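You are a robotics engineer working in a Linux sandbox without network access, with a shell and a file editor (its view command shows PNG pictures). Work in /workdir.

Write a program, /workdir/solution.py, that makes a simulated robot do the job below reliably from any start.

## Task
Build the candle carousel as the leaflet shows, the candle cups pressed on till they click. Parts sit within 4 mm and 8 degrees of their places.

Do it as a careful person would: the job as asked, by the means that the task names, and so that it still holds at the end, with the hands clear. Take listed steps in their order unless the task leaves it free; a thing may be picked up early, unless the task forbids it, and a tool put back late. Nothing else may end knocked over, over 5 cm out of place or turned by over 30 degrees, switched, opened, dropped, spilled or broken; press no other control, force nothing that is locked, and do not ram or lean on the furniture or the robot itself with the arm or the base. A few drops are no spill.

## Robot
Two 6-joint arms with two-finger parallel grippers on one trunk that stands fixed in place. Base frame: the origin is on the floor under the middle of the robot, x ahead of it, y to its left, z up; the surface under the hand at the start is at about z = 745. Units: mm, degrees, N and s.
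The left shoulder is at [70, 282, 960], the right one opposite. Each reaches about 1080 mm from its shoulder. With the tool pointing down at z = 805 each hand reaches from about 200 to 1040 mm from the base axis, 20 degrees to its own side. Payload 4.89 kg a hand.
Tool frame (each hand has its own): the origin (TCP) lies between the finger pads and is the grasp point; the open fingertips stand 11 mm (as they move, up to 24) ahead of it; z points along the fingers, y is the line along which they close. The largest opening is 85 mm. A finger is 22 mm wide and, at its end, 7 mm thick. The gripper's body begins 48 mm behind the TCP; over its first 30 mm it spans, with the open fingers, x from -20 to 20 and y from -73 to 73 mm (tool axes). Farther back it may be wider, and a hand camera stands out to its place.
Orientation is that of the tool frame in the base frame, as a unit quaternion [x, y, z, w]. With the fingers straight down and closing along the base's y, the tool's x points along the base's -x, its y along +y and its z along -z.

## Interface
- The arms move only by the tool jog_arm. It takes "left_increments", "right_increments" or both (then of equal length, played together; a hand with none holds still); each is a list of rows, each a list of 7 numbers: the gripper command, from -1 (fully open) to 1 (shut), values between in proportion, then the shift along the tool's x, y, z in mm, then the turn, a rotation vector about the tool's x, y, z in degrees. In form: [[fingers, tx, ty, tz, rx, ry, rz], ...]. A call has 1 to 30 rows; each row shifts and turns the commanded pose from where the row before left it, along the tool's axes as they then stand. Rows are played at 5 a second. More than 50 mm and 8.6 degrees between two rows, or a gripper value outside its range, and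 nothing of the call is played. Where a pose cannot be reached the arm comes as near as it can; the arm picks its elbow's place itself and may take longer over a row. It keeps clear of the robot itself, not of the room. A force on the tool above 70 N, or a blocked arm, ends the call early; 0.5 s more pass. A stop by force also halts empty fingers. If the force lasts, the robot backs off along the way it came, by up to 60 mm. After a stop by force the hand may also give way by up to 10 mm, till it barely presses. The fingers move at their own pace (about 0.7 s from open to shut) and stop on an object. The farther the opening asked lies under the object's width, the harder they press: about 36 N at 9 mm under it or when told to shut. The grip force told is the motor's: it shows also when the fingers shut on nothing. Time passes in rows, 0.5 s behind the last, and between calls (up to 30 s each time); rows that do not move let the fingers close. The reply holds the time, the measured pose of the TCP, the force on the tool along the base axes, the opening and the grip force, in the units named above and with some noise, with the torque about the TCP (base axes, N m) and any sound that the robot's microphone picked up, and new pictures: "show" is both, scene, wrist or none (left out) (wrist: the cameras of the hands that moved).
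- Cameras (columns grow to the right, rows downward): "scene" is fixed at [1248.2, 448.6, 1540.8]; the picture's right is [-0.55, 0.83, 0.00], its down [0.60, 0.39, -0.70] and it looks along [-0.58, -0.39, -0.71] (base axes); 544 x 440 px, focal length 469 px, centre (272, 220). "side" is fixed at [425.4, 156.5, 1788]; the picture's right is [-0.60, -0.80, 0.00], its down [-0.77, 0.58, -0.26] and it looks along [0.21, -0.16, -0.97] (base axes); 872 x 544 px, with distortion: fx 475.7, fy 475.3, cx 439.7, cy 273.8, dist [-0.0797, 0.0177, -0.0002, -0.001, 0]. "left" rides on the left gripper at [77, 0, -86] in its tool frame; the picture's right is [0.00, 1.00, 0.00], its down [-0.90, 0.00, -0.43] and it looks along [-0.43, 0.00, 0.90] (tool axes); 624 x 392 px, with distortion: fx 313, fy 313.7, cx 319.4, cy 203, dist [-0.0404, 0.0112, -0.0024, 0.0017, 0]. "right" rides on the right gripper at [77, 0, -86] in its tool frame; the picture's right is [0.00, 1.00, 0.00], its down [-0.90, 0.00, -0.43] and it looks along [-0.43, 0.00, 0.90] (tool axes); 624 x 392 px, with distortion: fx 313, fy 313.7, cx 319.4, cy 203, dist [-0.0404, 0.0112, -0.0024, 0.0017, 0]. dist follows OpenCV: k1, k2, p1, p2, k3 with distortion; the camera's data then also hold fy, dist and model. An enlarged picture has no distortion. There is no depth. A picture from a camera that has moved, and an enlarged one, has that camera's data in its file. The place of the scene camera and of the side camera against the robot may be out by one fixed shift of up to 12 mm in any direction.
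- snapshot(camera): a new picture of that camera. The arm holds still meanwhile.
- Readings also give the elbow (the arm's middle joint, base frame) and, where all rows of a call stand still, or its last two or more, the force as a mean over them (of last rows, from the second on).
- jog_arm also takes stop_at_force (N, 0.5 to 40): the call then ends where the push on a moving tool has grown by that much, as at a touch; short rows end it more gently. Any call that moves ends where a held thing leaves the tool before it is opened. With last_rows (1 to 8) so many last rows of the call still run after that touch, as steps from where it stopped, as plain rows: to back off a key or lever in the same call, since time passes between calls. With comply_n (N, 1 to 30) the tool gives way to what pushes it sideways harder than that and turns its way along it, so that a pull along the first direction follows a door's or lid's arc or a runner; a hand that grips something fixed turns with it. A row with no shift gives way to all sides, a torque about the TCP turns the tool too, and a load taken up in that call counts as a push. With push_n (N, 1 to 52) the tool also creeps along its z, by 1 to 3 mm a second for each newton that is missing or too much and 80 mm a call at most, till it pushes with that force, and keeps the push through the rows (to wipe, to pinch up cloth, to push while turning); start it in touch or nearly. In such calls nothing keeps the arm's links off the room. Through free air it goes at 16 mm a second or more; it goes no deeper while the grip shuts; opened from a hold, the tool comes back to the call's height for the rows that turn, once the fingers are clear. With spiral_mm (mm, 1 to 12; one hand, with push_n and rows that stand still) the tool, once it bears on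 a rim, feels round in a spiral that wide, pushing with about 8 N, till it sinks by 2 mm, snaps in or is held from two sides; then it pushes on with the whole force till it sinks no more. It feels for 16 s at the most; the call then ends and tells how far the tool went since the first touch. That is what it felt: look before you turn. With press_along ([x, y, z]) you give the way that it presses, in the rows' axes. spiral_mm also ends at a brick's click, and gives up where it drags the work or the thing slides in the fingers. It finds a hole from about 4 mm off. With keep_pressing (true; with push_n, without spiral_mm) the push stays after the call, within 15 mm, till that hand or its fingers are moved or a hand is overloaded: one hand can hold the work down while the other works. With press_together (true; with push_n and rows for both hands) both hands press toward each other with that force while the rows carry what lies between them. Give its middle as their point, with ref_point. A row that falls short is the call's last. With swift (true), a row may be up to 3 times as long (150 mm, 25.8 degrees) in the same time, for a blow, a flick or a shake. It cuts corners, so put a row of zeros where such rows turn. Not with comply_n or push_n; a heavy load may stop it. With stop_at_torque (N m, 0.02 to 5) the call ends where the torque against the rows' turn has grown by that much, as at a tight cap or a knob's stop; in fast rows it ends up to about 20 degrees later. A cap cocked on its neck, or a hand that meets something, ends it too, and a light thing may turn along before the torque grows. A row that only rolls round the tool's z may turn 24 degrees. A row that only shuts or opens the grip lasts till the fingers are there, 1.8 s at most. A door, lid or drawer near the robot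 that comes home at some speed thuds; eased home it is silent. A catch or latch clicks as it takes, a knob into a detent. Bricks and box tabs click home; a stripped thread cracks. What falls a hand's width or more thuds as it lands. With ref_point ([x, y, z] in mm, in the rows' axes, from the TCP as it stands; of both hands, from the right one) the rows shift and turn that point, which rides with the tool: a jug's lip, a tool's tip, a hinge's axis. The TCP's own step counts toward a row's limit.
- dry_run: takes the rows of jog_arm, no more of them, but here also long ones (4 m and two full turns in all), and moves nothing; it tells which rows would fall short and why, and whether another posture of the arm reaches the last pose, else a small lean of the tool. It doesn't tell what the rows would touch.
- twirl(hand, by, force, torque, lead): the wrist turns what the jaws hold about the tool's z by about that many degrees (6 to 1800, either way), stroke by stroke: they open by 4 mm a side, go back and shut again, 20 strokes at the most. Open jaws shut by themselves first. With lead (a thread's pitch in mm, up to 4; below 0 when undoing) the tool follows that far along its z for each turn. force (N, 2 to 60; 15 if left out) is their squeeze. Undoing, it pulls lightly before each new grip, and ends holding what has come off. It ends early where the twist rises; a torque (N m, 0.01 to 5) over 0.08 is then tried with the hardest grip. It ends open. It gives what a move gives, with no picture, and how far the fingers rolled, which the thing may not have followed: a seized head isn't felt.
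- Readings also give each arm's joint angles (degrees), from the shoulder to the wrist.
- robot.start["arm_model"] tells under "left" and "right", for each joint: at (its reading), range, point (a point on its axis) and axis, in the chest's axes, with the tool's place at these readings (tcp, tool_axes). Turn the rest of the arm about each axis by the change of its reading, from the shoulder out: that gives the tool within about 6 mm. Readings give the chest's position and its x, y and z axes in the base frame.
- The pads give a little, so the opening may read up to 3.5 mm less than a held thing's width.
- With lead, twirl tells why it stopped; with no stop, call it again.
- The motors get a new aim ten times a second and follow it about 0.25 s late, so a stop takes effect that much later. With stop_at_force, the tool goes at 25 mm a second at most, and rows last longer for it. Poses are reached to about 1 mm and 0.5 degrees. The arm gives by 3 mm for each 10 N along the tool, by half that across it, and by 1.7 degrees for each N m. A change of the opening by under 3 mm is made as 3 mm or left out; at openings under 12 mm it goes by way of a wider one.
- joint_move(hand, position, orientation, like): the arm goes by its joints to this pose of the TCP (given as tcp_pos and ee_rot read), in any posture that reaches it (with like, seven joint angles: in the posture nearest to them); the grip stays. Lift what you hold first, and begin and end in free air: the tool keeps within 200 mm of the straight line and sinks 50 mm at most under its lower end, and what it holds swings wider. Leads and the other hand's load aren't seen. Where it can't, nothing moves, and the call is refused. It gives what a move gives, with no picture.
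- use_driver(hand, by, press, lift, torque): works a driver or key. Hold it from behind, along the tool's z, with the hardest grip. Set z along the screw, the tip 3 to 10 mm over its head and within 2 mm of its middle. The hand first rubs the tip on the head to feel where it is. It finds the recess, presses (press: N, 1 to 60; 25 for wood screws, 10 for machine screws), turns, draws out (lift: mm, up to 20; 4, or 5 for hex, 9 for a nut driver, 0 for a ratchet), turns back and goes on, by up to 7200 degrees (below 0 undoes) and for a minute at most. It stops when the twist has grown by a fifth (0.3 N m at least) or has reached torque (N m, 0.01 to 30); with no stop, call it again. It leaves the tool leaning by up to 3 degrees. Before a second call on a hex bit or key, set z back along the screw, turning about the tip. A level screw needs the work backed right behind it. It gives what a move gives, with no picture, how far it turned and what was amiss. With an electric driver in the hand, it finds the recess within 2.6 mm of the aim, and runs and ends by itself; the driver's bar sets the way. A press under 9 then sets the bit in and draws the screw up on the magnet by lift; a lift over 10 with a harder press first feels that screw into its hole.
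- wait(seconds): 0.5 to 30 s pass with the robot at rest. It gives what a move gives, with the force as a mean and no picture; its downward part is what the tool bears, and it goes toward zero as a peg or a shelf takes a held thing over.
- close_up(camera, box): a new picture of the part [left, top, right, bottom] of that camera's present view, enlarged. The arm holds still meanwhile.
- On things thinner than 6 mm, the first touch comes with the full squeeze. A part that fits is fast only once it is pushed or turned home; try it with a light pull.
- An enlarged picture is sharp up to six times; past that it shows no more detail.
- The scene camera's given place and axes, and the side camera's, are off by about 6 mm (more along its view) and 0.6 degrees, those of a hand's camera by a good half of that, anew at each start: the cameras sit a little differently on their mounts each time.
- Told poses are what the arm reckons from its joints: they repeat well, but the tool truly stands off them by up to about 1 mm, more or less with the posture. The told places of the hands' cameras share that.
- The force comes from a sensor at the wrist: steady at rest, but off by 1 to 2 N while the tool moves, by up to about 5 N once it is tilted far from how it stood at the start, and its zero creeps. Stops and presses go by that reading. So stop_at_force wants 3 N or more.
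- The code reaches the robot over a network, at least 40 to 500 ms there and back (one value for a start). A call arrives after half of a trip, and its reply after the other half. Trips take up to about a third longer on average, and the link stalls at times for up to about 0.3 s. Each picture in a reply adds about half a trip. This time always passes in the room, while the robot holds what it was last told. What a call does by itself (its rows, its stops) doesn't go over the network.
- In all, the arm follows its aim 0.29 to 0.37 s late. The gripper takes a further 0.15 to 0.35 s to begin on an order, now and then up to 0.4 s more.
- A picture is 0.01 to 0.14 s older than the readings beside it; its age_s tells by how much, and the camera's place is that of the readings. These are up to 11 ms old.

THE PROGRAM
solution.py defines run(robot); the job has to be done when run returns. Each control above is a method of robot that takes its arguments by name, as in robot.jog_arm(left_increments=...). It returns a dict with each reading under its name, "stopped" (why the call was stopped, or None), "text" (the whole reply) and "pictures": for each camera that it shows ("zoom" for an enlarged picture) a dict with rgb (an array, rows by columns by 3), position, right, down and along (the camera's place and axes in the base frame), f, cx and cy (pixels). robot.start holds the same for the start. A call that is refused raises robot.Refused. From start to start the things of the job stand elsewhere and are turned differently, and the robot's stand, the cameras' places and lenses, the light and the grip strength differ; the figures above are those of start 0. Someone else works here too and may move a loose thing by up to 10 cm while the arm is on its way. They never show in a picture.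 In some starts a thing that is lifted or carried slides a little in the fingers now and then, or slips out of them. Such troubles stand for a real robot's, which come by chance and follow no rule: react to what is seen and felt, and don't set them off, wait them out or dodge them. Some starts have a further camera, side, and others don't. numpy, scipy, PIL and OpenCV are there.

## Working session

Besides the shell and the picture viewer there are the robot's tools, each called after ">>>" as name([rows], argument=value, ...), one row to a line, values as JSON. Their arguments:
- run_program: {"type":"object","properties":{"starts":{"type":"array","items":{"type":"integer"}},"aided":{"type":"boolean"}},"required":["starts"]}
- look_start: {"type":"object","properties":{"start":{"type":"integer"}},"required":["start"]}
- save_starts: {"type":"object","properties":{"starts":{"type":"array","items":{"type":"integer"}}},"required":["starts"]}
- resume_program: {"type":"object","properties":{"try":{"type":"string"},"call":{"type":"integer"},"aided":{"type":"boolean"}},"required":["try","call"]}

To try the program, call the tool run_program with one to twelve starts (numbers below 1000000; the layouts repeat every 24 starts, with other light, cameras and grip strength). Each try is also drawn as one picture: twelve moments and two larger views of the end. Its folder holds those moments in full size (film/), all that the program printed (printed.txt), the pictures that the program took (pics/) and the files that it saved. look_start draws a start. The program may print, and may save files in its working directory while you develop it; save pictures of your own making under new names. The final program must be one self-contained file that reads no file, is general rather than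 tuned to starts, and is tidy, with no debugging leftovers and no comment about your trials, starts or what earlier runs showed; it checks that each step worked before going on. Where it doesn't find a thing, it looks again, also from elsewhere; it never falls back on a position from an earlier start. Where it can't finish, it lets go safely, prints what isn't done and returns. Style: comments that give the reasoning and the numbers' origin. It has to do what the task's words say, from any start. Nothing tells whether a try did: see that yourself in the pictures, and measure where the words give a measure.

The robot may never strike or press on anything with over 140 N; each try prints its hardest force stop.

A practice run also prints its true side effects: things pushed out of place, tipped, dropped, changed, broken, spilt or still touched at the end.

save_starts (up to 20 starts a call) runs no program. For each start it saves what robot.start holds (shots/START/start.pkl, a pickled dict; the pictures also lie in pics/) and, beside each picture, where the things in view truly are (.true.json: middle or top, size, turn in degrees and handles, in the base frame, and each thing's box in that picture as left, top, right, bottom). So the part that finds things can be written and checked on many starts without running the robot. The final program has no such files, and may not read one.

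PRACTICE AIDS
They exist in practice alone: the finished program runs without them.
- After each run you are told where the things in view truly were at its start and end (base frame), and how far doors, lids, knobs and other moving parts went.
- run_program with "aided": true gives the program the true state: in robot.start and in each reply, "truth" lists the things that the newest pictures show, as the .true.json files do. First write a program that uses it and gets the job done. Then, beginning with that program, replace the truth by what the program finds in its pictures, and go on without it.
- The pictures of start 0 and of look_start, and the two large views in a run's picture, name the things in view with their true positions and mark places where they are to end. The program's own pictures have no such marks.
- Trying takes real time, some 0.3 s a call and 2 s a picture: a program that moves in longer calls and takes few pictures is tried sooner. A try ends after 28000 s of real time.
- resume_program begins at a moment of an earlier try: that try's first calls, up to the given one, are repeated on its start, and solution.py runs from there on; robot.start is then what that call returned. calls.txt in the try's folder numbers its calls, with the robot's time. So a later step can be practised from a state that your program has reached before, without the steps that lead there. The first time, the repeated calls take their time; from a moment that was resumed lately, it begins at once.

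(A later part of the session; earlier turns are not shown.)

```bash
cd /workdir; cat src/f_room.py src/g_layout.py
```

```text
# ---------------------------------------------------------------------------------------------
# What is where, and how an arm gets about between it.
# ---------------------------------------------------------------------------------------------

MARGIN = 10.0  # free space round the hand on its travels; it cuts corners a little
TIGHTEST = 1.5  # the least gap on slow moves: places are known to about 1 mm
GROUND_GRACE = 1.5  # A fingertip that brushes the mat upsets nothing, so gaps to the ground count as this much wider.


class Thing:
    """A part or a fixture. A part in the carousel has a parent, and rides with it."""

    def __init__(self, kind, shape, t):
        self.kind, self.shape, self.pose = kind, shape, t
        self.parent = self.seat = None
        self.tries = 0
        self.regrasp = False  # whether, once in a hand, it is to be put down again for a better grasp

    @property
    def centre(self):
        return move(self.pose, self.shape.middle)

    def outline(self, margin=0.0):
        """A few points round the thing, for a camera to aim at."""
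        points = self.shape.corners[::len(self.shape.corners) // 40 + 1]
        return move(self.pose, points + margin * unit(points - self.shape.middle))

    def touches(self, other):
        return self.shape.nearest(move(inv(self.pose) @ other.pose, other.shape.points)[None], 2)[0] < 2

    def rides_on(self, other):
        return self.parent is not None and (self.parent is other or self.parent.rides_on(other))


class Room:
    def __init__(self, arms, mat):
        self.arms = arms
        self.base = Thing("base", BASE, mat @ BASE_ON_MAT)
        self.parts = [self.base]  # and the parts that are known, but for one in a hand
        # Until they have been looked at, the leaflet may be anywhere behind the mat, and the 140 mm spindle anywhere.
        self.leaflet = box("white", (160, 600), (-500, 500), (-10, 330), 100).placed(mat)
        self.clutter = 160.0
        self.lay_out(mat)

    def lay_out(self, mat):
        self.mat = mat
        self.fixtures = [Thing("fixture", shape, mat @ t) for shape, t in FIXTURES]
        self.ground = (MAT + TABLE).placed(mat)
        self.walls = WALLS.placed(mat)

    def things(self, *but):
        return [thing for thing in self.fixtures + self.parts if thing not in but]

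    def blockers(self, *but):
        return [(thing.shape, thing.pose) for thing in self.things(*but)]

    def set_pose(self, thing, t):
        change = t @ inv(thing.pose)
        for other in self.parts:
            if other is thing or other.rides_on(thing):
                other.pose = change @ other.pose

    def floor(self, points):
        """The height of the base, the mat or the table under each point."""
        local = move(inv(self.mat), points)
        on_mat = np.all(np.abs(local[..., :2]) <= MAT.high[:2], -1)
        return self.mat[2, 3] - MAT_THICKNESS * ~on_mat + BASE_TOP * (self.from_axis(points) < 86)

    def from_edge(self, points):
        """How far these points lie behind the table's front edge."""
        return move(inv(self.mat), points)[..., 0] - TABLE.low[0]

    def from_axis(self, points):
        """How far these points lie from the carousel's axis."""
        return norm((points - self.base.centre)[..., :2])

    def exposure(self, points):
        """From 0 to about 1, the harm if a part fell from these points: it may bounce off the table or into the carousel."""
        scatter = 90 + 0.5 * (points[..., 2] - self.mat[2, 3])
        return np.maximum(1 - self.from_edge(points) / scatter, 0) + 0.35 * np.clip((150 - self.from_axis(points)) / 60, 0, 1)

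    def elbow_room(self, arm, tools):
        """Quick test of many tool poses: the free space between the arm's links and walls, table and leaflet."""
        q, balls = arm.kin.solve(tools)
        good = arm.kin.usable(q)
        gaps = np.full(len(tools), -99.0)
        found = [shape.nearest(balls[good], 2 * BALL) for shape in (self.walls, self.ground, self.leaflet)]
        gaps[good] = np.min(found, 0) - BALL - arm.berth
        return gaps

    def above_clutter(self, tools, opening, held=None):
        """Whether hand and load pass over any loose part, even one that has been moved since it was seen."""
        points = gripper(round(opening)).corners
        if held:
            points = np.vstack([points, move(held[1], held[0].shape.corners)])
        return (points @ tools[:, 2, :3].T + tools[:, 2, 3]).min(0) >= self.mat[2, 3] + self.clutter

    def gaps(self, arm, tools, opening, held=None, things=None, touching=()):
        """The free space round arm, hand and load at each tool pose, up to 15 mm; -99 if out of reach.

        things: what to keep clear of, if not all. The load may touch the ground and those in `touching`.
        """
        cap = 15.0
        gaps = self.elbow_room(arm, tools)
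        good = gaps > -99
        if not good.any():
            return gaps
        tools = tools[good]
        hand = gripper(round(opening))
        outline = move_each(tools, np.vstack([hand.points[::3], hand.corners]))
        balls = arm.kin.solve(tools)[1]
        found = [gaps[good], self.ground.nearest(outline, cap) + GROUND_GRACE]
        found += [shape.nearest(outline, cap) for shape in (self.walls, self.leaflet)]
        if held:
            found.append(self.leaflet.nearest(move_each(tools @ held[1], held[0].shape.corners), cap) + MARGIN / 2)
        for other in self.arms:
            if other is not arm and not other.out:  # One that is out will have drawn back by then.
                theirs = np.vstack([other.kin.solve(other.at[None])[1][0], move(other.at, hand.corners)])
                mine = np.concatenate([balls, move_each(tools, hand.corners)], 1)
                found.append(norm(mine[:, :, None] - theirs).min((1, 2)) - 2 * BALL - MARGIN)
        back = inv(tools)
        for thing in self.things() if things is None else things:
            size, centre = thing.shape.radius + cap, thing.centre
            if norm(balls - centre).min() < size + BALL:
                found.append(thing.shape.nearest(move(inv(thing.pose), balls), cap + BALL) - BALL)
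            bodies = [(hand, back)]
            if held and thing not in touching:
                bodies.append((held[0].shape, inv(held[1]) @ back))
            for body, frames in bodies:
                near = body.nearest(move_each(frames, centre[None]), size) < size
                if near.any():
                    found.append(np.full(len(tools), cap))
                    found[-1][near] = body.nearest(move_each(frames[near] @ thing.pose, thing.shape.points), cap)
        gaps[good] = np.min(found, 0)
        return gaps

    def shaft(self, arm, tool, way, opening, things, held=None, touching=(), least=TIGHTEST):
        """The straight move from a tool pose into free air, and the tightest gap on it (-99 if under `least`)."""
        moves = np.r_[0, 3, 6, np.arange(10, 220, 10)][:, None] * way
        tools = np.array([shift(m) @ tool for m in moves])
        high = self.above_clutter(tools, opening, held)
        tightest = np.inf
        for first, last in ((0, 4), (4, 11), (11, 17), (17, len(moves))):
            for k, gap in enumerate(self.gaps(arm, tools[first:last], opening, held, things, touching), first):
                tightest = min(tightest, gap)
                if tightest < least:
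                    return moves[k], -99.0
                if high[k] and gap >= MARGIN and self.gaps(arm, tools[k:k + 1], opening, held, touching)[0] >= MARGIN:
                    return moves[k], tightest
        return moves[-1], -99.0

    def free_leg(self, arm, a, b):
        """Rows for a straight move through free air, or None. Near an end that is low or tight, the way may be so too."""
        path = np.array([a, *arm.kin.glide(a, b)])
        low = ~self.above_clutter(path, arm.opening, arm.held)
        if np.any(low & (norm(path[:, :2, 3] - a[:2, 3]) > 30) & (norm(path[:, :2, 3] - b[:2, 3]) > 30)):
            return None
        for measure in (lambda: self.elbow_room(arm, path), lambda: self.gaps(arm, path, arm.opening, arm.held)):
            gaps = measure()
            rising, sinking = (np.cumprod(g < MARGIN - 1).astype(bool) & (g >= max(g[0], -20) - 1) for g in (gaps, gaps[::-1]))
            if not np.all(((gaps >= MARGIN - 1) | rising | sinking[::-1])[2:]):
                return None
        return thinned(a, list(path[1:]), 30 if arm.held else 45)

    def route(self, arm, goal):
        """Rows that take the tool through free air to the goal, as directly as may be; None if there is no way.

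        A detour has a corner near each end: higher up, drawn toward the shoulder, or farther from the walls.
        """
        def detours(t):
            back = unit((arm.kin.shoulder - t[:3, 3]) * [1, 1, 0])
            inward = -self.mat[:3, 1] * np.sign(move(inv(self.mat), t[:3, 3])[1])
            lifts = max(arm.aim[2, 3], goal[2, 3]) - t[2, 3] + np.array([0, 30, 70, 120, 180, 260])
            moves = np.array(corners([0, *lifts], (0, 60, 200), (0, 60, 140))) @ [Z, back, inward]
            vias = np.array([shift(m) @ t for m in np.unique(moves, axis=0)])
            vias = vias[self.above_clutter(vias, arm.opening, arm.held) & (self.elbow_room(arm, vias) > MARGIN)]
            return vias[self.gaps(arm, vias, arm.opening, arm.held) >= MARGIN]

        if self.gaps(arm, goal[None], arm.opening, arm.held)[0] < 0:
            return None
        direct = self.free_leg(arm, arm.aim, goal)
        if direct:
            return direct
        firsts, lasts = detours(arm.aim), detours(goal)
        a, b = firsts[:, None, :3, 3], lasts[None, :, :3, 3]
        lengths = norm(a - arm.aim[:3, 3]) + norm(b - a) + norm(goal[:3, 3] - b)
        if arm.held:
            lengths += 300 * (self.exposure(a) + self.exposure(b))
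        first_leg = functools.lru_cache(None)(lambda i: self.free_leg(arm, arm.aim, firsts[i]))
        last_leg = functools.lru_cache(None)(lambda k: self.free_leg(arm, lasts[k], goal))
        for _ in range(150):
            if not np.isfinite(lengths).any():
                break
            i, k = np.unravel_index(lengths.argmin(), lengths.shape)
            if not first_leg(i):
                lengths[i] = np.inf
            elif not last_leg(k):
                lengths[:, k] = np.inf
            elif middle := self.free_leg(arm, firsts[i], lasts[k]):
                return first_leg(i) + middle + last_leg(k)
            else:  # Ways close to a blocked one are likely to be blocked too.
                lengths += 50 * (norm(a - a[i]) < 50) + 50 * (norm(b - b[:, k]) < 50)
                lengths[i, k] = np.inf
        return None

    def outlooks(self, arm, points, turns, count, but=(), distances=(150, 190, 240, 300, 380)):
        """Up to `count` tool poses from which the hand camera sees these points well, from different sides.

        turns: the tool's orientations to choose from, the favourite first.
        but: the things that the points belong to.
        """
        centre = (points.min(0) + points.max(0)) / 2
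        lens, camera = arm.lens, CAMERA @ arm.mount
        rays = unit(corners(np.linspace(-0.6, 0.6, 5), np.linspace(-0.45, 0.45, 5), [1]))
        spots = move(camera, np.concatenate([d * rays for d in distances]))
        tools = np.array([pose(r[:3, :3], centre - r[:3, :3] @ spot) for r in turns for spot in spots])
        merit = -np.repeat(np.minimum(np.arange(len(turns)), 1) * 0.5, len(spots))
        if arm.held:
            merit -= 2.5 * self.exposure(tools[:, :3, 3])
        good = self.above_clutter(tools, arm.opening, arm.held) & (self.elbow_room(arm, tools) > MARGIN)
        tools, merit = tools[good], merit[good]
        if not len(tools):
            return []
        local = move_each(inv(tools), points).reshape(-1, 3)
        q = move(inv(camera), local)
        seen = np.all(np.abs(q[:, :2]) < q[:, 2:] * np.array(lens["rgb"].shape[1::-1]) * 0.46 / lens["f"], 1)
        for shape, t in [(fingers(round(arm.opening)), np.eye(4))] + ([(arm.held[0].shape, arm.held[1])] if arm.held else []):
            seen[seen] = ~shape.hides(move(inv(t), local[seen]), move(inv(t), camera[:3, 3]), 2)
        eyes = (tools @ camera)[:, :3, 3]
        seen = seen.reshape(len(tools), -1)
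        merit += 2 * seen.mean(1) - norm(eyes - centre) / 400
        merit[seen.mean(1) < 0.4] = -np.inf
        chosen, checked, blockers = [], np.zeros(len(tools), bool), self.blockers(*but)
        while len(chosen) < count and np.isfinite(merit).any():
            apart = np.min([np.full(len(eyes), 35.0)] + [angle_between(eyes - centre, eyes[k] - centre) for k in chosen], 0)
            merit[apart < 10] = -np.inf
            order = [k for k in np.argsort(-merit - apart / 35) if np.isfinite(merit[k])]
            if order and checked[order[0]]:
                chosen.append(order[0])
                continue
            some = [k for k in order if not checked[k]][:8]  # The slow tests are run on the best few alone.
            checked[some] = True
            for k, gap in zip(some, self.gaps(arm, tools[some], arm.opening, arm.held)):
                merit[k] -= np.inf if gap < MARGIN else 2 * np.mean(seen[k] & hidden(points, eyes[k], blockers))
        return [tools[k] for k in chosen]


# ---------------------------------------------------------------------------------------------
# Finding the mat and the leaflet, and how a hand camera truly sits.
# ---------------------------------------------------------------------------------------------

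def whole_view(picture):
    """A view from a camera's whole picture, with the lens distortion taken out."""
    if picture.get("dist") is None:
        return View(picture)
    lens, plain = (np.array([[picture["f"], 0, picture["cx"]], [0, fy, picture["cy"]], [0, 0, 1]])
                   for fy in (picture.get("fy", picture["f"]), picture["f"]))
    return View({**picture, "rgb": cv2.undistort(picture["rgb"], lens, np.array(picture["dist"]), None, plain)})


def find_mat(views):
    """The mat's pose to about 10 mm, or None: a teal oblong with the base near its middle, in a plan of the room."""
    cell, height = 8.0, TABLE_HEIGHT + MAT_THICKNESS
    plan = np.array(corners(np.arange(-300, 1600, cell), np.arange(-1300, 1300, cell), [height]))
    teal = np.zeros(len(plan), bool)
    for view in views:
        light, red, blue = sample(tones(cv2.blur(view.rgb, (3, 3))), view.project(plan)).T
        teal |= view.sees(plan) & (red < -0.12) & (np.abs(blue) < -0.45 * red) & (light < 5.05)
    plan = plan.reshape(len(np.unique(plan[:, 0])), -1, 3)
    steps = np.arange(-62, 63) * cell
    best, found = 0.25 * np.prod(2 * MAT.high[:2] / cell), None
    for yaw in np.arange(-90, 90, 1.5):
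        local = move(turn(Z, -yaw), corners(steps, steps, [0]))
        outside = np.max(np.abs(local[:, :2]) - MAT.high[:2], 1)
        wanted = np.where((outside < 0) & (norm(local - BASE_ON_MAT[:3, 3]) > BASE.high[0]), 1.0, -1.0) * (outside < 40)
        score = cv2.filter2D(teal.reshape(plan.shape[:2]).astype(np.float32), -1, wanted.reshape(len(steps), -1),
                             borderType=cv2.BORDER_CONSTANT)
        if score.max() > best:
            best, found = score.max(), shift(plan.reshape(-1, 3)[score.argmax()]) @ turn(Z, yaw)
    return found


def fit_mount(base, doubt, views):
    """How a hand camera sits on its mount, and where the base is, from views of the base.

    The base stands still while the hand turns about it, so only the true mount agrees with all views.
    doubt: how many mm the base's given height may be out.
    """
    guess, prior, mount = base, belief((15, 15, doubt), (0.1, 0.1, 5)), np.eye(4)
    for view in views:
        view.camera = view.told
    for reach in (18, 14, 10, 7, 5, 5, 3, 3, 2, 2, 1.2, 1.2, 0.7, 0.7, 0.5):
        info, pull = np.zeros((12, 12)), np.zeros(12)
        info[:6, :6], info[6:, 6:] = prior, belief(4, 0.5)
        pull[:6], pull[6:] = prior @ offset(guess, base), info[6:, 6:] @ offset(np.eye(4), mount)
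        for view in views:
            pivot, rot = base[:3, 3], view.camera[:3, :3]
            h, g = edge_terms(*visible_edges(BASE, base, view), base, view, reach, pivot)
            # Moving the camera looks the same as moving the base the other way.
            effect = np.block([[rot, -skew(pivot - view.eye) @ rot], [np.zeros((3, 3)), rot]])
            rows = np.hstack([np.eye(6), -effect])
            info, pull = info + rows.T @ h @ rows, pull + rows.T @ g
        step = np.linalg.solve(info, pull)
        base = nudged(base, step[:6], base[:3, 3])
        mount = mount @ nudged(np.eye(4), step[6:], np.zeros(3))
        for view in views:
            view.camera = view.told @ mount
    return mount, base


def stereo_points(a, b):
    """Where the features that two views share lie in space."""
    sift = cv2.SIFT_create(contrastThreshold=0.02)
    (spots_a, looks_a), (spots_b, looks_b) = (sift.detectAndCompute(cv2.cvtColor(v.rgb, cv2.COLOR_RGB2GRAY), None)
                                              for v in (a, b))
    if min(len(spots_a), len(spots_b)) < 2:
        return np.zeros((0, 3))
    pairs = np.array([(spots_a[m.queryIdx].pt, spots_b[m.trainIdx].pt)
                      for m, second in cv2.BFMatcher().knnMatch(looks_a, looks_b, k=2)
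                      if m.distance < 0.8 * second.distance]).reshape(-1, 2, 2)
    u, v = a.rays(pairs[:, 0]), b.rays(pairs[:, 1])
    square = np.cross(u, v)
    depth = np.sum(np.cross(b.eye - a.eye, v) * square, 1) / np.maximum(norm(square) ** 2, 1e-9)
    meet = np.abs(unit(square) @ (b.eye - a.eye)) < 1.5
    return (a.eye + depth[:, None] * u)[meet & (depth > 0)]


def find_leaflet(views, mat):
    """The room that the leaflet and its easel take up, or None. Its print gives points on its plane."""
    points = move(inv(mat), np.vstack([np.zeros((0, 3))] + [stereo_points(*two) for two in itertools.combinations(views, 2)]))
    points = points[np.all((points > [140, -450, 15]) & (points < [550, 450, 300]), 1)]
    if len(points) < 60:
        return None
    a, b, c = points[np.random.default_rng(0).integers(len(points), size=(3, 200))]
    normals = unit(np.cross(b - a, c - a))
    flat = (np.abs(normals @ points.T - np.sum(normals * a, 1, keepdims=True)) < 3) & (np.abs(normals[:, 2:] - 0.5) < 0.3)
    points = points[flat[flat.sum(1).argmax()]]
    if len(points) < 50:
        return None
    middle = points.mean(0)
    normal = np.linalg.svd(points - middle, full_matrices=False)[2][2]
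    side = unit(np.cross(Z, normal))
    up = np.cross(normal, side) * np.sign(np.cross(normal, side)[2])
    foot = middle - up * (middle[2] + MAT_THICKNESS) / up[2]
    # The sheet is 420 mm wide and reaches 305 mm up the slope; the print ends 10 mm short of its sides.
    first, last = np.percentile((points - foot) @ side, [0.5, 99.5])
    ends = (min(last + 10 - 420, first - 10), max(first - 10 + 420, last + 10))
    section = [0 * Z, 305 * up, 200 * unit(up * [1, 1, 0])]
    return hull("white", [foot + end * side + p for end in ends for p in section], 50).placed(mat)
```

```bash
cd /workdir; cat src/h_find.py
```

```text
# ---------------------------------------------------------------------------------------------
# Finding loose parts: colour proposes, edges decide.
# ---------------------------------------------------------------------------------------------

# Each paint's tones less the mat's, and their spread over light and shade, as measured on the parts.
# Taking off the mat's tones takes off the camera's brightness and colour cast.
PAINTS = {"teal": ((0, 0, 0), (0.35, 0.04, 0.04)),
          "white": ((0.58, 0.295, 0.012), (0.28, 0.03, 0.032)),
          "beige": ((0.55, 0.34, -0.075), (0.4, 0.035, 0.03)),
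          "brass": ((-0.05, 0.43, -0.65), (0.6, 0.2, 0.19)),
          "brown": ((-0.05, 0.5, -0.125), (0.3, 0.055, 0.06)),
          "wood": ((-0.05, 0.44, -0.22), (0.45, 0.075, 0.05)),
          "green": ((-0.32, -0.085, -0.205), (0.25, 0.05, 0.04)),
          "red": ((-0.4, 1.1, 0), (0.4, 0.24, 0.06))}  # Steel mirrors the mat and has no colour to go by.
TELLING_PAINT = {"cup": "brass", "spindle": "brass", "turntable": "white", "tree": "green", "candle": "red",
                 "hub": "brown", "vane": "beige", "finial": "brass"}

# The ways in which each part comes to rest. A vane looks nearly the same upside down, which is told apart
# from close by; it lies on its blade, leans on something, or stands on the end of its block.
ON_END = turn(Y, -90)
DISC_TILTS = (0, 35, -35, 80)  # Which side is up is told by the boss and the pegs.
RESTS = {kind: [turn(Y, tilt) for tilt in tilts] for kind, tilts in
         {"cup": (0, 30, -30, 97, -97, 180), "spindle": (0, 92.7), "turntable": DISC_TILTS, "tree": (0, 95, -95),
          "candle": (0, 90, -90), "hub": DISC_TILTS, "finial": (0, 92, -92)}.items()}
RESTS["vane"] = [turn(Y, 8) @ turn(X, -27), turn(X, 33), turn(Y, -11) @ turn(X, 90), ON_END]


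def mat_tint(views, mat, blockers):
    """The mat's tones in the pictures of one camera."""
    points = move(mat, MAT.skin[MAT.skin[:, 5] > 0.9, :3])
    return np.median(np.vstack([sample(tones(view.rgb), view.project(points[view.sees(points, blockers)]))
                                for view in views]), 0)


@functools.lru_cache(None)
def coated(shape, paint):
    """The piece of a shape that has one paint."""
    own = shape.paint == paint
    return Shape(list(itertools.compress(shape.solids, shape.coats == paint)), [paint], shape.edges[:0], shape.skin[own], shape.paint[own])


class Evidence:
    """For one view: how much more each pixel looks like a paint than like what is known to be there."""

    def __init__(self, view, room, known):
        self.view = view
        self.tones = tones(cv2.pyrDown(view.rgb)) - view.tint.astype(np.float32)
        rows, columns = (np.arange(0, n, 2) for n in self.tones.shape[:2])
        uv = 2.0 * np.stack(np.meshgrid(columns, rows), -1).reshape(-1, 2) + 1
        floor = view.at_height(uv, room.mat[2, 3] - MAT_THICKNESS)

        def mask(inside):
            """Enlarged to the size of the tones, and grown a little, as no outline is exact."""
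            grown = cv2.dilate(inside.reshape(len(rows), -1).astype(np.uint8), np.ones((3, 3)))
            return np.kron(grown, np.ones((2, 2), np.float32))[:len(self.tones), :self.tones.shape[1]]

        local = move(inv(room.mat), floor)
        on_mat = hidden(floor, view.eye, [(MAT, room.mat)])
        beyond = np.any((local < TABLE.low) | (local > TABLE.high), 1, where=[True, True, False]) | (view.rays(uv)[:, 2] > 0)
        self.counts = 1 - mask(hidden(floor, view.eye, [*view.blockers, (room.leaflet, np.eye(4))]))
        self.backdrop = np.maximum.reduce([self.likeness("teal") * mask(on_mat), self.likeness("white") * mask(~on_mat),
                                           0.3 + 0.4 * mask(beyond)])
        for paint in PAINTS:
            covered = hidden(floor, view.eye, [(coated(shape, paint), t) for shape, t in known if paint in shape.coats])
            if covered.any():
                self.backdrop = np.maximum(self.backdrop, self.likeness(paint) * mask(covered))

    def likeness(self, *paints):
        """From 0 to 1, how much each pixel looks like one of these paints."""
        misses = [np.square((self.tones - mean) / spread) @ np.ones(3, np.float32)
                  for mean, spread in np.float32([PAINTS[paint] for paint in paints if paint in PAINTS])]
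        return 1 / (1 + (np.min(misses, 0) / 6) ** 2)

    @functools.lru_cache(24)
    def chart(self, paints):
        return cv2.merge([(self.likeness(*paints) - self.backdrop) * self.counts, self.counts])

    def at(self, paints, points):
        """The evidence at these points, from -1 to 1, and 1 where the view can tell at all."""
        return sample(self.chart(paints), self.view.project(points) / 2)


FLIP = shift(15 * Z) @ turn(X, 180)


def right_side_up(t, views, blockers):
    """A vane's pose, or the one that has it upside down if close views agree better with that."""
    shape = SHAPES["vane"]
    views = [view for view in views if view.scale(t[:3, 3]) > 3]
    if not views:
        return t
    poses = [fit(shape, guess, views, belief(1, 2), 1.2, blockers) for guess in (t, t @ FLIP)]
    return max(poses, key=lambda t: support(shape, t, views, blockers, 0.25) + 0.01 * t[2, 2])


@functools.lru_cache(None)
def crown(disc):
    """A disc with the edges of its boss and pegs alone."""
    return Shape(disc.solids, disc.coats, disc.edges[disc.edges[:, 2] > 7], disc.skin, disc.paint)


class Sighting:
    """A part at a pose, with the share of its edges and of its colour that the views confirm."""

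    def __init__(self, kind, t, edges, colour):
        self.kind, self.pose, self.edges, self.colour = kind, t, edges, colour
        self.centre = move(t, SHAPES[kind].middle)
        self.score = edges + 0.5 * colour

    def __bool__(self):
        return bool(self.edges > 0.45 and self.score > 0.65)


def overlap(shape, t, other, other_pose, slack):
    """Whether half of one shape lies inside the other, or within `slack` mm of it."""
    if norm(move(t, shape.middle) - move(other_pose, other.middle)) > shape.radius + other.radius:
        return False
    return any(np.mean(a.distance(move(frame, b.skin[:, :3])) < slack) > 0.5
               for a, b, frame in ((shape, other, inv(t) @ other_pose), (other, shape, inv(other_pose) @ t)))


@functools.lru_cache(None)
def coloured_skin(shape):
    """Some 130 of a shape's skin points that have a colour, and its paints."""
    skin = shape.skin[np.isin(shape.paint, list(PAINTS))]
    return np.random.default_rng(0).permutation(skin)[:130], tuple(sorted(set(shape.paint)))


class Finder:
    """Looks through some views for parts; the things in `but` are not taken as known."""

    def __init__(self, room, views, but=()):
        known = room.blockers(*but)
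        self.room, self.views, self.known = room, views, known
        self.evidence = functools.lru_cache(None)(lambda view: Evidence(view, room, known))
        self.random = np.random.default_rng(1)

    def best_views(self, point):
        near = point + np.array(corners((-12, 12), (-12, 12), (-6, 6)))
        merits = [view.sees(near).mean() ** 2 * view.scale(point) for view in self.views]
        return [self.views[k] for k in np.argsort(merits)[::-1][:4] if merits[k] > 0]

    def colour(self, shape, poses, views):
        """For each pose: the evidence for the shape's paints, summed over its picture, and its mean."""
        skin, paints = coloured_skin(shape)
        points = move_each(poses, skin[:, :3]).astype(np.float32)
        total = np.zeros((len(poses), 2))
        for view in views:
            toward = np.einsum("ij,ijk->ik", unit(view.eye - points[:, 0]), poses[:, :3, :3])
            facing = np.maximum(toward @ skin[:, 3:].T, 0)
            if len(poses) == 1:  # too slow for many
                facing *= ~hidden(points[0] + skin[:, 3:] @ poses[0, :3, :3].T, view.eye, self.known)
            total += (facing[:, None] @ self.evidence(view).at(paints, points))[:, 0]
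        return total[:, 0], total[:, 0] / np.maximum(total[:, 1], 3)

    def judge(self, kind, t, views=None):
        shape = SHAPES[kind]
        views = self.best_views(move(t, shape.middle)) if views is None else views
        return Sighting(kind, t, support(shape, t, views, self.known), self.colour(shape, t[None], views)[1][0])

    def seeds(self, paint, low, high):
        """Places where the views agree on a paint, the clearest first, in a box of the mat's frame."""
        xs, ys = np.arange(low[0], high[0], 3.0), np.arange(low[1], high[1], 3.0)
        # Parts lie on the table, the mat, a stand or the base, or on a disc of the carousel.
        discs = [part.pose[:3, 3] for part in self.room.parts if part.parent and part.kind in PEG_PERIOD]
        heights = [-2, 7, 16, 26] + [disc[2] - self.room.mat[2, 3] + 13 for disc in discs]
        points = move(self.room.mat, np.stack(np.meshgrid(xs, ys, heights, indexing="ij"), -1))
        borne = points[..., 2] > self.room.floor(points)
        for k, disc in enumerate(discs, 4):
            borne[:, :, k] = norm(points[:, :, k] - disc) < 90
        total = sum((self.evidence(view).at((paint,), points) for view in self.views), np.zeros((*borne.shape, 2)))
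        # Another part's paint in front of the place gives -0.3, and is not to count against it.
        layers = (total[..., 0] + 0.3 * total[..., 1]) / np.maximum(total[..., 1], 1.6) * borne
        layers = cv2.GaussianBlur(layers.astype(np.float32), (0, 0), 1.2).reshape(layers.shape)
        strength, points = layers.ravel(), points.reshape(-1, 3)
        order = np.flatnonzero(strength > 0.36)
        order = order[np.argsort(-strength[order])]
        while len(order):
            yield points[order[0]]
            order = order[norm((points[order] - points[order[0]]) * [1, 1, 0.3]) > 14]

    def guess(self, kind, rest, seed, views):
        """The pose near one way of resting that covers the most colour round a seed, by trial and selection."""
        shape, random = SHAPES[kind], self.random
        own = shape.skin[shape.paint == TELLING_PAINT[kind], :3]
        # Round parts are listed lying both ways, so half a turn covers them.
        count, span, firm = (700, 2 * np.pi, 0.04) if kind == "vane" else (250, np.pi, 0.2)
        poses = np.tile(rest, (count, 1, 1))
        poses[:, :3, :3] = Rotation.from_euler("z", random.uniform(0, span, (count, 1))).as_matrix() @ rest[:3, :3]
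        poses[:, :3, 3] = seed - np.einsum("ijk,ik->ij", poses[:, :3, :3], own[random.integers(len(own), size=count)])
        for size in shape.radius / 40 * np.array([5, 4, 3, 0, 0, 0, 0]) + [1.5, 1.2, 1, 1.5, 1, 0.7, 0]:
            feet = move_each(poses, shape.corners[::len(shape.corners) // 60 + 1])
            gap = (feet[..., 2] - self.room.floor(feet)).min(1)
            poses[:, 2, 3] -= np.minimum(gap, 0)
            askew = angle_between(poses[:, 2, :3], rest[2, :3])
            merit = self.colour(shape, poses, views)[0]
            merit -= np.abs(merit) * (firm * (askew / 25) ** 2 + 0.002 * np.clip(gap, 0, 20))
            poses = poses[np.tile(np.argsort(-merit)[:6], 25)]
            steps = random.normal(size=(len(poses), 6)) * size * np.r_[1, 1, 0.7, np.array([1, 1, 1.5]) / max(shape.radius, 25)]
            steps[:6] = 0
            middles = move_each(poses, shape.middle[None])[:, 0]
            poses[:, :3, :3] = Rotation.from_rotvec(steps[:, 3:]).as_matrix() @ poses[:, :3, :3]
            poses[:, :3, 3] = middles + steps[:, :3] - poses[:, :3, :3] @ shape.middle
        return poses[0]

    def refine(self, kind, t, views, reach=3.0):
        """A pose fitted to the edges. With a reach over 2 mm, other ways round are tried as well."""
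        shape = SHAPES[kind]
        if kind == "spindle" and reach > 2:  # Its colour gives only the place of its collar.
            collar = move(t, COLLAR_TOP * Z)
            turns = [turn(Z, a) @ RESTS[kind][1] for a in np.arange(0, 360, 2.5)] if t[2, 2] < 0.7 else [np.eye(4)]
            t = max((shift(collar) @ r @ shift(-COLLAR_TOP * Z) for r in turns), key=lambda t: support(shape, t, views[:2], slack=2))
        t = fit(shape, t, views, belief(3, 8), reach, self.known)
        if kind in PEG_PERIOD:
            sides = [self.pegs_fitted(kind, side, views) for side in (t, t @ shift(6 * Z) @ turn(X, 180))[:1 + (reach > 2)]]
            t = max(sides, key=lambda t: self.side_merit(kind, t, views))
        if kind == "vane" and reach > 2:
            t = right_side_up(t, views, self.known)
        return self.judge(kind, t, views)

    def pegs_fitted(self, kind, t, views):
        """A disc's pose with its pegs tried all round."""
        turns = [t @ turn(Z, a) for a in np.arange(0, PEG_PERIOD[kind], 4)]
        t = max(turns, key=lambda t: support(crown(SHAPES[kind]), t, views[:2], self.known, 1.2))
        return fit(SHAPES[kind], t, views, belief(2, 3), 1.5, self.known)

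    def side_merit(self, kind, t, views):
        """A disc is taken to lie upside down only if no boss and pegs show, and if there is room for them underneath."""
        feet = move(t, SHAPES[kind].corners)
        if np.min(feet[:, 2] - self.room.floor(feet)) < -6:
            return -1.0
        return max(support(crown(SHAPES[kind]), t, views, self.known), 0.3 * (t[2, 2] < -0.5))

    def explain(self, kinds, seed):
        """Sightings of these kinds at a seed."""
        views = self.best_views(seed)
        guesses = [(kind, self.guess(kind, rest, seed, views)) for kind in kinds for rest in RESTS[kind]]
        covers = [self.colour(SHAPES[kind], t[None], views)[1][0] for kind, t in guesses]
        guesses = [guess for guess, cover in zip(guesses, covers) if cover > max(0.2, 0.6 * max(covers))]
        seen = [self.refine(kind, t, views) for kind, t in guesses]
        if all(s.edges < 0.6 for s in seen):  # The colour of a squat part tells where it is, but hardly which way it points.
            for kind, t in guesses:
                shape = SHAPES[kind]
                if shape.radius < 20 and abs(t[2, 2]) < 0.95:
                    turns = [turn_about(move(t, shape.middle), Z, a) @ t for a in range(0, 360, 15)]
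                    seen.append(self.refine(kind, max(turns, key=lambda t: support(shape, t, views[:2], slack=1.8)), views))
        return seen

    def find(self, wanted, low, high):
        """The best sightings in a box of the mat's frame; `wanted` tells how many of each kind at most."""
        seen = []
        for paint in sorted({TELLING_PAINT[kind] for kind in wanted}):
            # Cup and finial are both brass, so either is tried against the other.
            kinds = [kind for kind in KIT if TELLING_PAINT[kind] == paint and (kind in wanted or kind != "spindle")]
            fresh = (seed for seed in self.seeds(paint, low, high) if not any(
                s.edges > 0.6 and SHAPES[s.kind].distance(move(inv(s.pose), seed[None]))[0] < 9 for s in seen))
            for seed in itertools.islice(fresh, 4 + 3 * sum(wanted.get(kind, 0) for kind in kinds)):
                seen += filter(None, self.explain(kinds, seed))
        chosen = []
        for s in sorted(seen, key=lambda s: -s.score):
            taken = [(*other, 1) for other in self.known] + [(SHAPES[c.kind], c.pose, 5) for c in chosen]
            if (sum(c.kind == s.kind for c in chosen) < wanted.get(s.kind, 0)
                    and not any(overlap(SHAPES[s.kind], s.pose, *other) for other in taken)):
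                chosen.append(s)
        return chosen
```

```bash
cd /workdir; cat src/i_plan.py
```

```text
# ---------------------------------------------------------------------------------------------
# Choosing a grasp that serves both to take a part and to put it somewhere.
# ---------------------------------------------------------------------------------------------

# The turns about its z axis that leave a part as it was; round parts are tried every 15 degrees.
SPINS = {kind: np.arange(0, 360, {**PEG_PERIOD, "vane": 360}.get(kind, 15)) for kind in KIT}
# The widest stretch of a round part that the pads can get at: its diameter, and from and to which height.
BANDS = {"cup": (21, 7.5, 21), "spindle": (5, 30, 137), "turntable": (18, 6, 23), "tree": (21.8, 12, 20),
         "candle": (13.8, 1, 46), "hub": (19.8, 6, 23.5), "finial": (18, 0.7, 11)}
# Where else a part may be taken, the best place first.
BITE_SPOTS = {kind: np.outer([(low + high) / 2, *{"spindle": (10, 50, 125), "tree": (4, 30), "candle": (3, 44)}.get(kind, ())], Z)
              for kind, (_, low, high) in BANDS.items()}
BITE_SPOTS["vane"] = np.array([(0, 0, 7.5), (22, 0, 8), (48, 0, 8)])
STEEPEST = 80.0  # the tool's greatest tilt from upright; beyond it the wrist comes down to the table


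class Grasp:
    """hold: the part's pose in the tool's frame. Grasps of a family differ only in where the pads lie."""

    def __init__(self, hold, width, opening, cost=0.0, family=0, rough=False):
        self.hold, self.width, self.opening, self.cost, self.family = hold, width, opening, cost, family
        self.pitch, self.rough = angle_between(hold[:3, 2], -Z), rough
        # Shut farther than this, the fingers are empty. The pads give by 3.5 mm; in a rough grasp the part may twist too.
        self.narrowest = min(width - 3.7, 5.0 if rough else np.inf)


def grip_sites(kind):
    """Rows (frame with y along the line of closing, width, the points that pads can bear on, pitches)."""
    if kind == "vane":  # The block's sides; its ends, with one fingertip just short of the blade; its top and bottom.
        return [(shift(7.5 * Z) @ turn(X, roll) @ turn(Z, yaw + side), width,
                 np.array(corners(np.arange(-x, x + 1), [0], np.arange(-z, z + 1))), range(-180, 180, 15))
                for roll, yaw, width, x, z in ((0, 0, 11.1, 7, 7), (0, 90, 15.1, 5, 7), (90, 0, 15, 7, 5)) for side in (0, 180)]
    width, low, high = BANDS[kind]
    line = np.array(corners([0], [0], np.arange(low, high + 0.1)))
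    if kind not in PEG_PERIOD:
        return [(np.eye(4), width, line, range(-90, 91, 15))]
    # A disc is taken by its boss, or by its 6 mm rim if it lies upside down.
    rim = np.array(corners(np.arange(-2, 3), [0], np.arange(-6, 7)))
    return [(np.eye(4), width, line, range(-45, 46, 15)),
            *((shift([40, 0, 3]) @ turn(Y, 90) @ turn(Z, side), 6, rim, [0]) for side in (-90, 90))]


def pad_places(points, width, patch, rot):
    """A few ways to lay the pads on a patch at one pitch, as (shift in the tool's frame, cost).

    The cost falls as the pads cover more. Besides the best way, there are those that
    give up some of it to keep the fingertips back from whatever the part lies on.
    """
    tip, patch, points = fingertip(width), move(rot, patch), move(rot, points)
    shifts = np.array(corners(np.arange(-10 - patch[:, 0].max(), 10 - patch[:, 0].min()), [0],
                              tip - np.arange(patch[:, 2].min() + 2, patch[:, 2].max() + 12)))
    shifts = shifts[::len(shifts) // 1500 + 1]
    x, _, z = (patch + shifts[:, None]).transpose(2, 0, 1)
    covered = np.clip(np.minimum.reduce([11 - np.abs(x), tip - 0.5 - z, z - tip + 38]) / 3, 0, 1)
    size = covered.sum(1) ** (0.5 if len(patch) > 120 else 1)
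    costs = 24 / np.clip(size, 1, 22) + 0.04 * np.abs(np.sum(covered * x, 1) / (covered.sum(1) + 1e-6))
    # Nothing that stands out beyond the patch may lie under a pad, and nothing may reach the palm.
    proud = points[np.abs(np.abs(points[:, 1]) - width / 2 - 8.5) < 8]
    x, _, z = (proud + shifts[:, None]).transpose(2, 0, 1)
    costs[np.any((np.abs(x) < 12) & (z < tip + 1), 1) | (size < 4.5)] = np.inf
    x, _, z = (points[::5] + shifts[:, None]).transpose(2, 0, 1)
    costs[np.any((np.abs(x) < 26) & (z < -40), 1)] = np.inf
    ahead = [side for side in move(rot, [X, -X, Z, -Z]) if side[2] > 0.1]
    if len(patch) < 15 and abs(rot[2, 2]) < 0.6:  # To stand a short part up, the fingers have to clear its side and its foot.
        ahead += list(move(rot, [np.sign(rot[2, 0]) * X * share - Z for share in (0, 1)]))
    chosen = {int(np.argmin(costs - weight * shifts @ side)) for side in ahead for weight in (0.01, 0.12, 0.25, 0.45, 0.65, 1)}
    return [(shifts[k], costs[k]) for k in sorted(chosen) if np.isfinite(costs[k])]


@functools.lru_cache(None)
def grasps(kind):
    """All grasps of a kind of part. At no pitch the fingers come straight down on it."""
    shape, found, family = SHAPES[kind], [], 0
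    for frame, width, patch, pitches in grip_sites(kind):
        for pitch, spin in itertools.product(pitches, range(0, PEG_PERIOD.get(kind, 15), 15)):
            family += 1
            rot, own = turn(Y, 180 + pitch), inv(frame) @ turn(Z, spin)
            steep = 0.4 * min(abs(pitch) / 45, 1.5) ** 2
            for at, cost in pad_places(move(own, shape.points), width, patch, rot):
                hold = shift(at) @ rot @ own
                for opening in (round(width + 13), round(width + 7)):
                    if gripper(opening).distance(move(hold, shape.points)).min() > 1:
                        unseen = 0.6 * (move(hold, shape.middle)[0] > 18)  # A blade on the camera's side is out of view.
                        found.append(Grasp(hold, width, opening, cost + steep + unseen, family))
    return found


def crowding(gaps, least=TIGHTEST):
    """The cost of working with so little room."""
    return np.where(gaps < least, np.inf, np.maximum(5.5 - gaps, 0) ** 2 / 10)


def bites(points, places):
    """For each place (x, z) of the fingertips: the least and the greatest y of the points between the pads,
    and how far the hold is from square, as the tangent of the friction angle that it needs.

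    That angle is the slant of the line between the two contacts, or of a face that the rim of a pad comes down on.
    """
    x, y, z = points.T
    depth = np.minimum(11 - np.abs(x - places[:, :1]), places[:, 1:] - z)
    sides, contacts, slopes = [], [], []
    for sign in (-1, 1):
        inner, actual, outer = (np.where(depth > margin, sign * y, -99).max(1) for margin in (2, 0, -1.5))
        near = (depth > 0) & (sign * y > actual[:, None] - 0.7)
        contacts.append([[np.where(near, way * v, -99).max(1) for way in (1, -1)] for v in (x, z)])
        sides.append(sign * actual)
        slopes.append((outer - inner) / 3.5)
    apart = np.maximum(-(np.array(contacts[0]) + np.array(contacts[1])[:, ::-1]).min(1), 0)
    width = sides[1] - sides[0]
    return *sides, np.where(width > 1, np.maximum(norm(apart.T) / np.maximum(width, 1), np.max(slopes, 0)), np.inf)


def rough_grasps(room, arm, part, random):
    """Grasps that take a part as it lies, by whatever corners the hand can get at. They serve only to move it."""
    toward, spots = heading(part.centre - arm.kin.shoulder), BITE_SPOTS[part.kind]
    points = move(part.pose, part.shape.points[::len(part.shape.points) // 1200 + 1])
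    places = np.array(corners(np.arange(-8, 9, 4), np.arange(-2, 9, 2)))
    rows, tools = [], []
    for family, ((aside, tilt), yaw, spot) in enumerate(itertools.product(
            [(0, 0), *corners(range(0, 360, 45), (13, 27)), (0, 42)], range(0, 180, 15), spots)):
        frame = shift(move(part.pose, spot)) @ leaning(toward + aside, tilt, yaw + random.uniform(0, 15))
        local = move(inv(frame), points)
        low, high, slant = bites(local[np.abs(local[:, 0]) < 21], places)
        for k in np.flatnonzero((slant < 0.62) & (high - low < 36)):
            tip = frame @ shift([places[k, 0], (low[k] + high[k]) / 2, places[k, 1] - fingertip(high[k] - low[k])])
            cost = 4 + 4 * slant[k] + 0.05 * abs(places[k, 0]) + 0.15 * (8 - places[k, 1]) + norm(spot - spots[0]) / 15
            for side, slack in itertools.product((0, 180), (12, 6)):
                tools.append(tip @ turn(Z, side))
                rows.append((high[k] - low[k], 2 * np.ceil((high[k] - low[k] + slack) / 2), cost, 2 * family + side // 180))
    widths, openings, costs, families = np.reshape(rows, (-1, 4)).T
    tools, gaps = np.reshape(tools, (-1, 4, 4)), (openings - widths) / 2
    near = np.vstack([move(thing.pose, thing.shape.points) for thing in room.things(part)])
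    near = near[norm(near - part.centre) < 70][::3]
    good = room.elbow_room(arm, tools) > MARGIN
    for opening in np.unique(openings):
        for some in np.array_split(np.flatnonzero(good & (openings == opening)), 10):
            hand = fingers(int(opening))
            gaps[some] = np.min([gaps[some], room.ground.nearest(move_each(tools[some], hand.points[::3]), 6) + GROUND_GRACE,
                                 hand.nearest(move_each(inv(tools[some]), np.vstack([near, points[::6]])), 6)], 0)
    totals = np.where(good, costs + crowding(gaps), np.inf)
    order = np.argsort(totals)[:np.isfinite(totals).sum()]
    best = order[np.sort(np.unique(families[order], return_index=True)[1])][:200]
    return [Grasp(inv(tools[k]) @ part.pose, widths[k], int(openings[k]), costs[k], -1 - families[k], True) for k in best]


def squared(kind, hold, planned, width):
    """What has become of a rough hold: the pads' distance tells whether the part has twisted till it lies flat on them."""
    closing, centre = hold[1, :3], move(hold, BITE_SPOTS[kind][0])
    frame, flat, *_ = min(grip_sites(kind), key=lambda site: angle_between(site[0][:3, 1], closing) + 20 * abs(site[1] - width))
    if abs(width - planned) < abs(width - flat):
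        return hold
    face = frame[:3, 1] if kind == "vane" else closing * [1, 1, 0]
    return shift(centre * [1, 0, 1]) @ swing(hold[:3, :3] @ face, Y) @ shift(-centre) @ hold


class Stance:
    """A tool pose with a part at a target, and the straight moves from there into free air, loaded and open."""

    def __init__(self, grasp, target, tool, lift, retreat):
        self.grasp, self.target, self.tool, self.lift, self.retreat = grasp, target, tool, lift, retreat

    def allows(self, room, arm, tool):
        """Whether a corrected pose is near enough to do without new planning. It isn't once the part has slid.

        Each degree moves the forearm by 5 mm, so its room is checked again.
        """
        change = offset(tool, self.tool)
        return norm(change[:3]) < 5 and np.degrees(norm(change[3:])) < 5 and room.elbow_room(arm, tool[None])[0] > 6


class Stances:
    """For each grasp, the tool poses that have a part at any of some targets, and their costs.

    Costs start from what is quick to tell and only rise, so the slow tests are run on the cheapest alone.
    """

    def __init__(self, room, arm, part, options, targets, penalties=0.0, drop=0.0, least=TIGHTEST):
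        """drop: from how high over the mat the part may be let go, where a finger would be under it."""
        self.room, self.arm, self.part, self.options, self.least = room, arm, part, options, least
        self.spins = len(SPINS[part.kind])
        # A part that has fallen into the carousel may have to come out from under a disc.
        self.slants = (0, 0.6, 2.5) if targets[0] is part.pose and room.from_axis(part.centre) < 110 else (0,)
        poses = np.array([t @ turn(Z, a) for t in targets for a in SPINS[part.kind]])
        self.tools = poses @ inv([g.hold for g in options])[:, None]
        good = angle_between(self.tools[..., :3, 2], -Z) < STEEPEST
        self.gaps, raised = np.full(good.shape, -99.0), np.zeros(good.shape)
        for tools, fine, gaps, up, g in zip(self.tools, good, self.gaps, raised, options):
            outline = move_each(tools[fine], gripper(g.opening).corners)
            up[fine] = np.clip(room.mat[2, 3] + 2 - outline[..., 2].min(1, initial=np.inf), 0, drop)
            tools[:, 2, 3] += up
            outline = outline + up[fine, None, None] * Z
            # Nor may the hand hang below the table's edge, where its camera would see nothing.
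            over_table = outline[..., 2].min(1, initial=np.inf) - room.mat[2, 3] + MAT_THICKNESS
            gaps[fine] = np.minimum(room.ground.nearest(outline, 6), over_table) + GROUND_GRACE
        good &= self.gaps >= least
        good[good] = room.elbow_room(arm, self.tools[good]) > MARGIN
        self.gaps = np.minimum(self.gaps, [[(g.opening - g.width) / 2] for g in options])
        # An upright tool, a bent elbow and a wrist near its middle leave the most room for corrections.
        q = arm.kin.solve(self.tools[good])[0]
        self.costs = np.full(good.shape, np.inf)
        self.costs[good] = (0.3 * (angle_between(self.tools[good][:, :3, 2], -Z) / 45) ** 2 + np.maximum(35 - q[:, 2], 0) / 20
                            + 0.3 * np.abs(q[:, 5]) / 180 + np.maximum(np.abs(q[:, 5]) - 160, 0) / 10
                            + np.maximum(np.abs(q[:, 4] - 90) - 50, 0) / 20)
        self.costs += np.repeat(np.broadcast_to(penalties, len(targets)), self.spins) + raised / 4
        self.totals = self.costs + crowding(self.gaps, least)
        self.tested, self.found = np.zeros(good.shape, bool), {}

    def settle(self, g):
        """The cheapest stance with one grasp if it has passed all tests; else runs the next test and gives None."""
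        room, arm, part, grasp = self.room, self.arm, self.part, self.options[g]
        k = int(self.totals[g].argmin())
        if (g, k) in self.found:
            return self.found[g, k]
        others = room.things(part)
        if not self.tested[g, k]:
            some = [i for i in np.argsort(self.totals[g]) if np.isfinite(self.totals[g, i]) and not self.tested[g, i]][:10]
            self.tested[g, some] = True
            gap = room.gaps(arm, self.tools[g, some], grasp.opening, things=others)
        else:
            some, tool = k, self.tools[g, k]
            there = Thing(part.kind, part.shape, tool @ grasp.hold)
            touching = [thing for thing in others if there.touches(thing)]
            gap, outward = -99.0, unit((there.centre - room.base.centre) * [1, 1, 0])
            for slant in self.slants:
                if gap < self.least:
                    lift, gap = room.shaft(arm, tool, unit(Z + slant * outward), grasp.width, others, (part, grasp.hold), touching, self.least)
            retreat, open_gap = None, -99.0
            # Open fingers leave in the plane of their pads: as steeply as that allows, or else backward.
            for way, things in ((unit(Z - tool[2, 1] * tool[:3, 1]), others + [there]), (-tool[:3, 2], others)):
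                if gap >= self.least > open_gap:
                    retreat, open_gap = room.shaft(arm, tool, way, grasp.opening, things, least=self.least)
            gap = min(gap, open_gap)
            self.found[g, k] = Stance(grasp, k // self.spins, tool, lift, retreat)
        self.gaps[g, some] = np.minimum(self.gaps[g, some], gap)
        self.totals[g] = self.costs[g] + crowding(self.gaps[g], self.least)
        return None


def cheapest(ends, limit=np.inf):
    """The cost and the stances of the best grasp for all these ends of a move, or None if it is over the limit."""
    options = ends[0].options
    own, families = np.array([g.cost for g in options]), np.array([g.family for g in options])
    weary = np.zeros(len(options))
    for _ in range(700):
        totals = own + sum(end.totals.min(1) for end in ends)
        g = int(np.argmin(np.where(totals < limit, totals + weary, np.inf)))
        if not totals[g] < limit:
            break
        stances = list(itertools.takewhile(bool, (end.settle(g) for end in ends)))
        if len(stances) == len(ends):
            return totals[g], stances
        # A grasp that holds up is tested to the end. Like grasps fail alike, so other families get a turn first.
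        weary[families == families[g]] += 0.03
        weary[g] = max(weary[g] - 0.15, -0.5)
    return None


def plan_move(room, part, options, handicaps, *targets):
    """(arm, stance for taking, stance for putting) to get a part to one of the targets, or None."""
    best, limit = None, np.inf
    for arm, handicap in sorted(handicaps.items(), key=lambda item: item[1]):
        hopeful = np.isfinite(Stances(room, arm, part, options, [part.pose]).totals).any(1)
        some = list(itertools.compress(options, hopeful))
        result = some and cheapest([Stances(room, arm, part, some, [part.pose]), Stances(room, arm, part, some, *targets)],
                                   limit - handicap)
        if result:
            best, limit = (arm, *result[1]), result[0] + handicap
    return best


def lay_bys(room, part, rests, random):
    """Poses in which to put a part down on free spots of the mat for a new grasp, and their costs.

    The costs have some noise, so that a second go at a part doesn't repeat the first.
    """
    grid = move(room.mat, corners(np.arange(-120, 81, 20), np.arange(-380, 381, 20), [0]))
    taken = np.vstack([move(thing.pose, thing.shape.points[::7]) for thing in room.things(part)])
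    free = np.array([norm(taken[:, :2] - spot[:2]).min() for spot in grid])
    away = room.from_axis(grid)
    costs = np.maximum(60 - free, 0) / 15 + np.abs(away - 220) / 200 + norm(grid - part.centre) / 250 + np.maximum(150 - room.from_edge(grid), 0) / 40
    costs[(free < norm(move(rests[0], part.shape.corners - part.shape.middle)[:, :2]).max() + 8) | (away < 150)] = np.inf
    spots, poses, penalties = [], [], []
    while np.isfinite(costs).any() and len(spots) < 8:
        spots.append((grid[costs.argmin()], costs.min()))
        costs[norm(grid - spots[-1][0]) < 70] = np.inf
    for (spot, cost), (rank, rest) in itertools.product(spots, enumerate(rests)):
        lying = shift(-move(rest, part.shape.middle) * [1, 1, 0] - move(rest, part.shape.corners)[:, 2].min() * Z) @ rest
        for yaw in np.arange(0, 360, 30) if part.kind in (*PEG_PERIOD, "vane") or rest[2, 2] < 1 else [0]:
            t = shift(spot) @ turn(Z, yaw) @ lying
            # The next grasp comes from the part's top, which had best lean toward the robot. A vane's leans to its left.
            top = np.cross(Z, t[:3, 0]) if part.kind == "vane" else t[:3, 2]
            poses.append(t)
            penalties.append(cost + 0.7 * rank + 1 + np.dot(top[:2], unit(spot[:2])) + random.uniform(0, 0.5))
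    return poses, penalties


def plan_shove(room, arms, part, random):
    """(arm, tool pose, way in, stroke) for the shut fingertips to push a part toward open ground, or None."""
    others, points = room.things(part), move(part.pose, part.shape.points[::len(part.shape.points) // 500 + 1])
    taken = np.vstack([move(thing.pose, thing.shape.points[::3]) for thing in others])
    taken = taken[norm(taken - part.centre) < part.shape.radius + 110]

    def merit(stroke):
        """The room gained at the stroke's end, less what stands in its way. 2 mm up, the part is clear of what bears it."""
        slid = points + 2 * Z + np.linspace(0, 1, 9)[:, None, None] * stroke
        gaps = np.min([thing.shape.nearest(move(inv(thing.pose), slid), 20) for thing in others] + [room.ground.nearest(slid, 20) + 18], 0)
        end = part.centre + stroke
        return (gaps[-1] + 4 * min(gaps.min() - min(gaps[0], 0), 0) + min(room.from_axis(end), 130) / 3
                + min(room.from_edge(end), 120) / 3 + random.uniform(0, 5))

    strokes = sorted((ring(length, a) for length, a in corners((20, 35, 50), range(0, 360, 20))), key=merit, reverse=True)
    for stroke, arm in itertools.product(strokes[:30], arms):
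        ahead = (points - part.centre) @ unit(stroke)
        back = points[np.argmin(ahead + norm(points - part.centre - np.outer(ahead, unit(stroke))))]
        # Hands at random, upright or leaning, with their tips just behind the part and deep enough to catch it.
        tools = np.array([shift(back - behind * unit(stroke) - deep * Z) @ leaning(azimuth, max(tilt, 0), yaw) @ shift(-fingertip(0) * Z)
                          for behind, deep, azimuth, tilt, yaw in random.uniform((8, 0, 0, -10, 0), (18, 6, 360, 55, 360), (300, 5))])
        tools = tools[np.argsort(tools[:, 2, 3] * 0.2 + tools[:, 2, 2])]
        for part_way in (0, 1, 0.5):
            moved = shift(part_way * stroke) @ tools
            near = np.vstack([taken, points]) if part_way == 0 else taken
            tools = tools[(room.elbow_room(arm, moved) > MARGIN) & (fingers(0).nearest(move_each(inv(moved), near), 2) > TIGHTEST)]
        for tool in tools[:12]:
            if room.gaps(arm, np.array([shift(k * stroke) @ tool for k in np.linspace(0, 1, 11)]), 0, things=others).min() >= TIGHTEST:
                way, gap = room.shaft(arm, tool, -tool[:3, 2], 0, room.things())
                if gap >= TIGHTEST:
                    return arm, tool, way, stroke
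    return None
```

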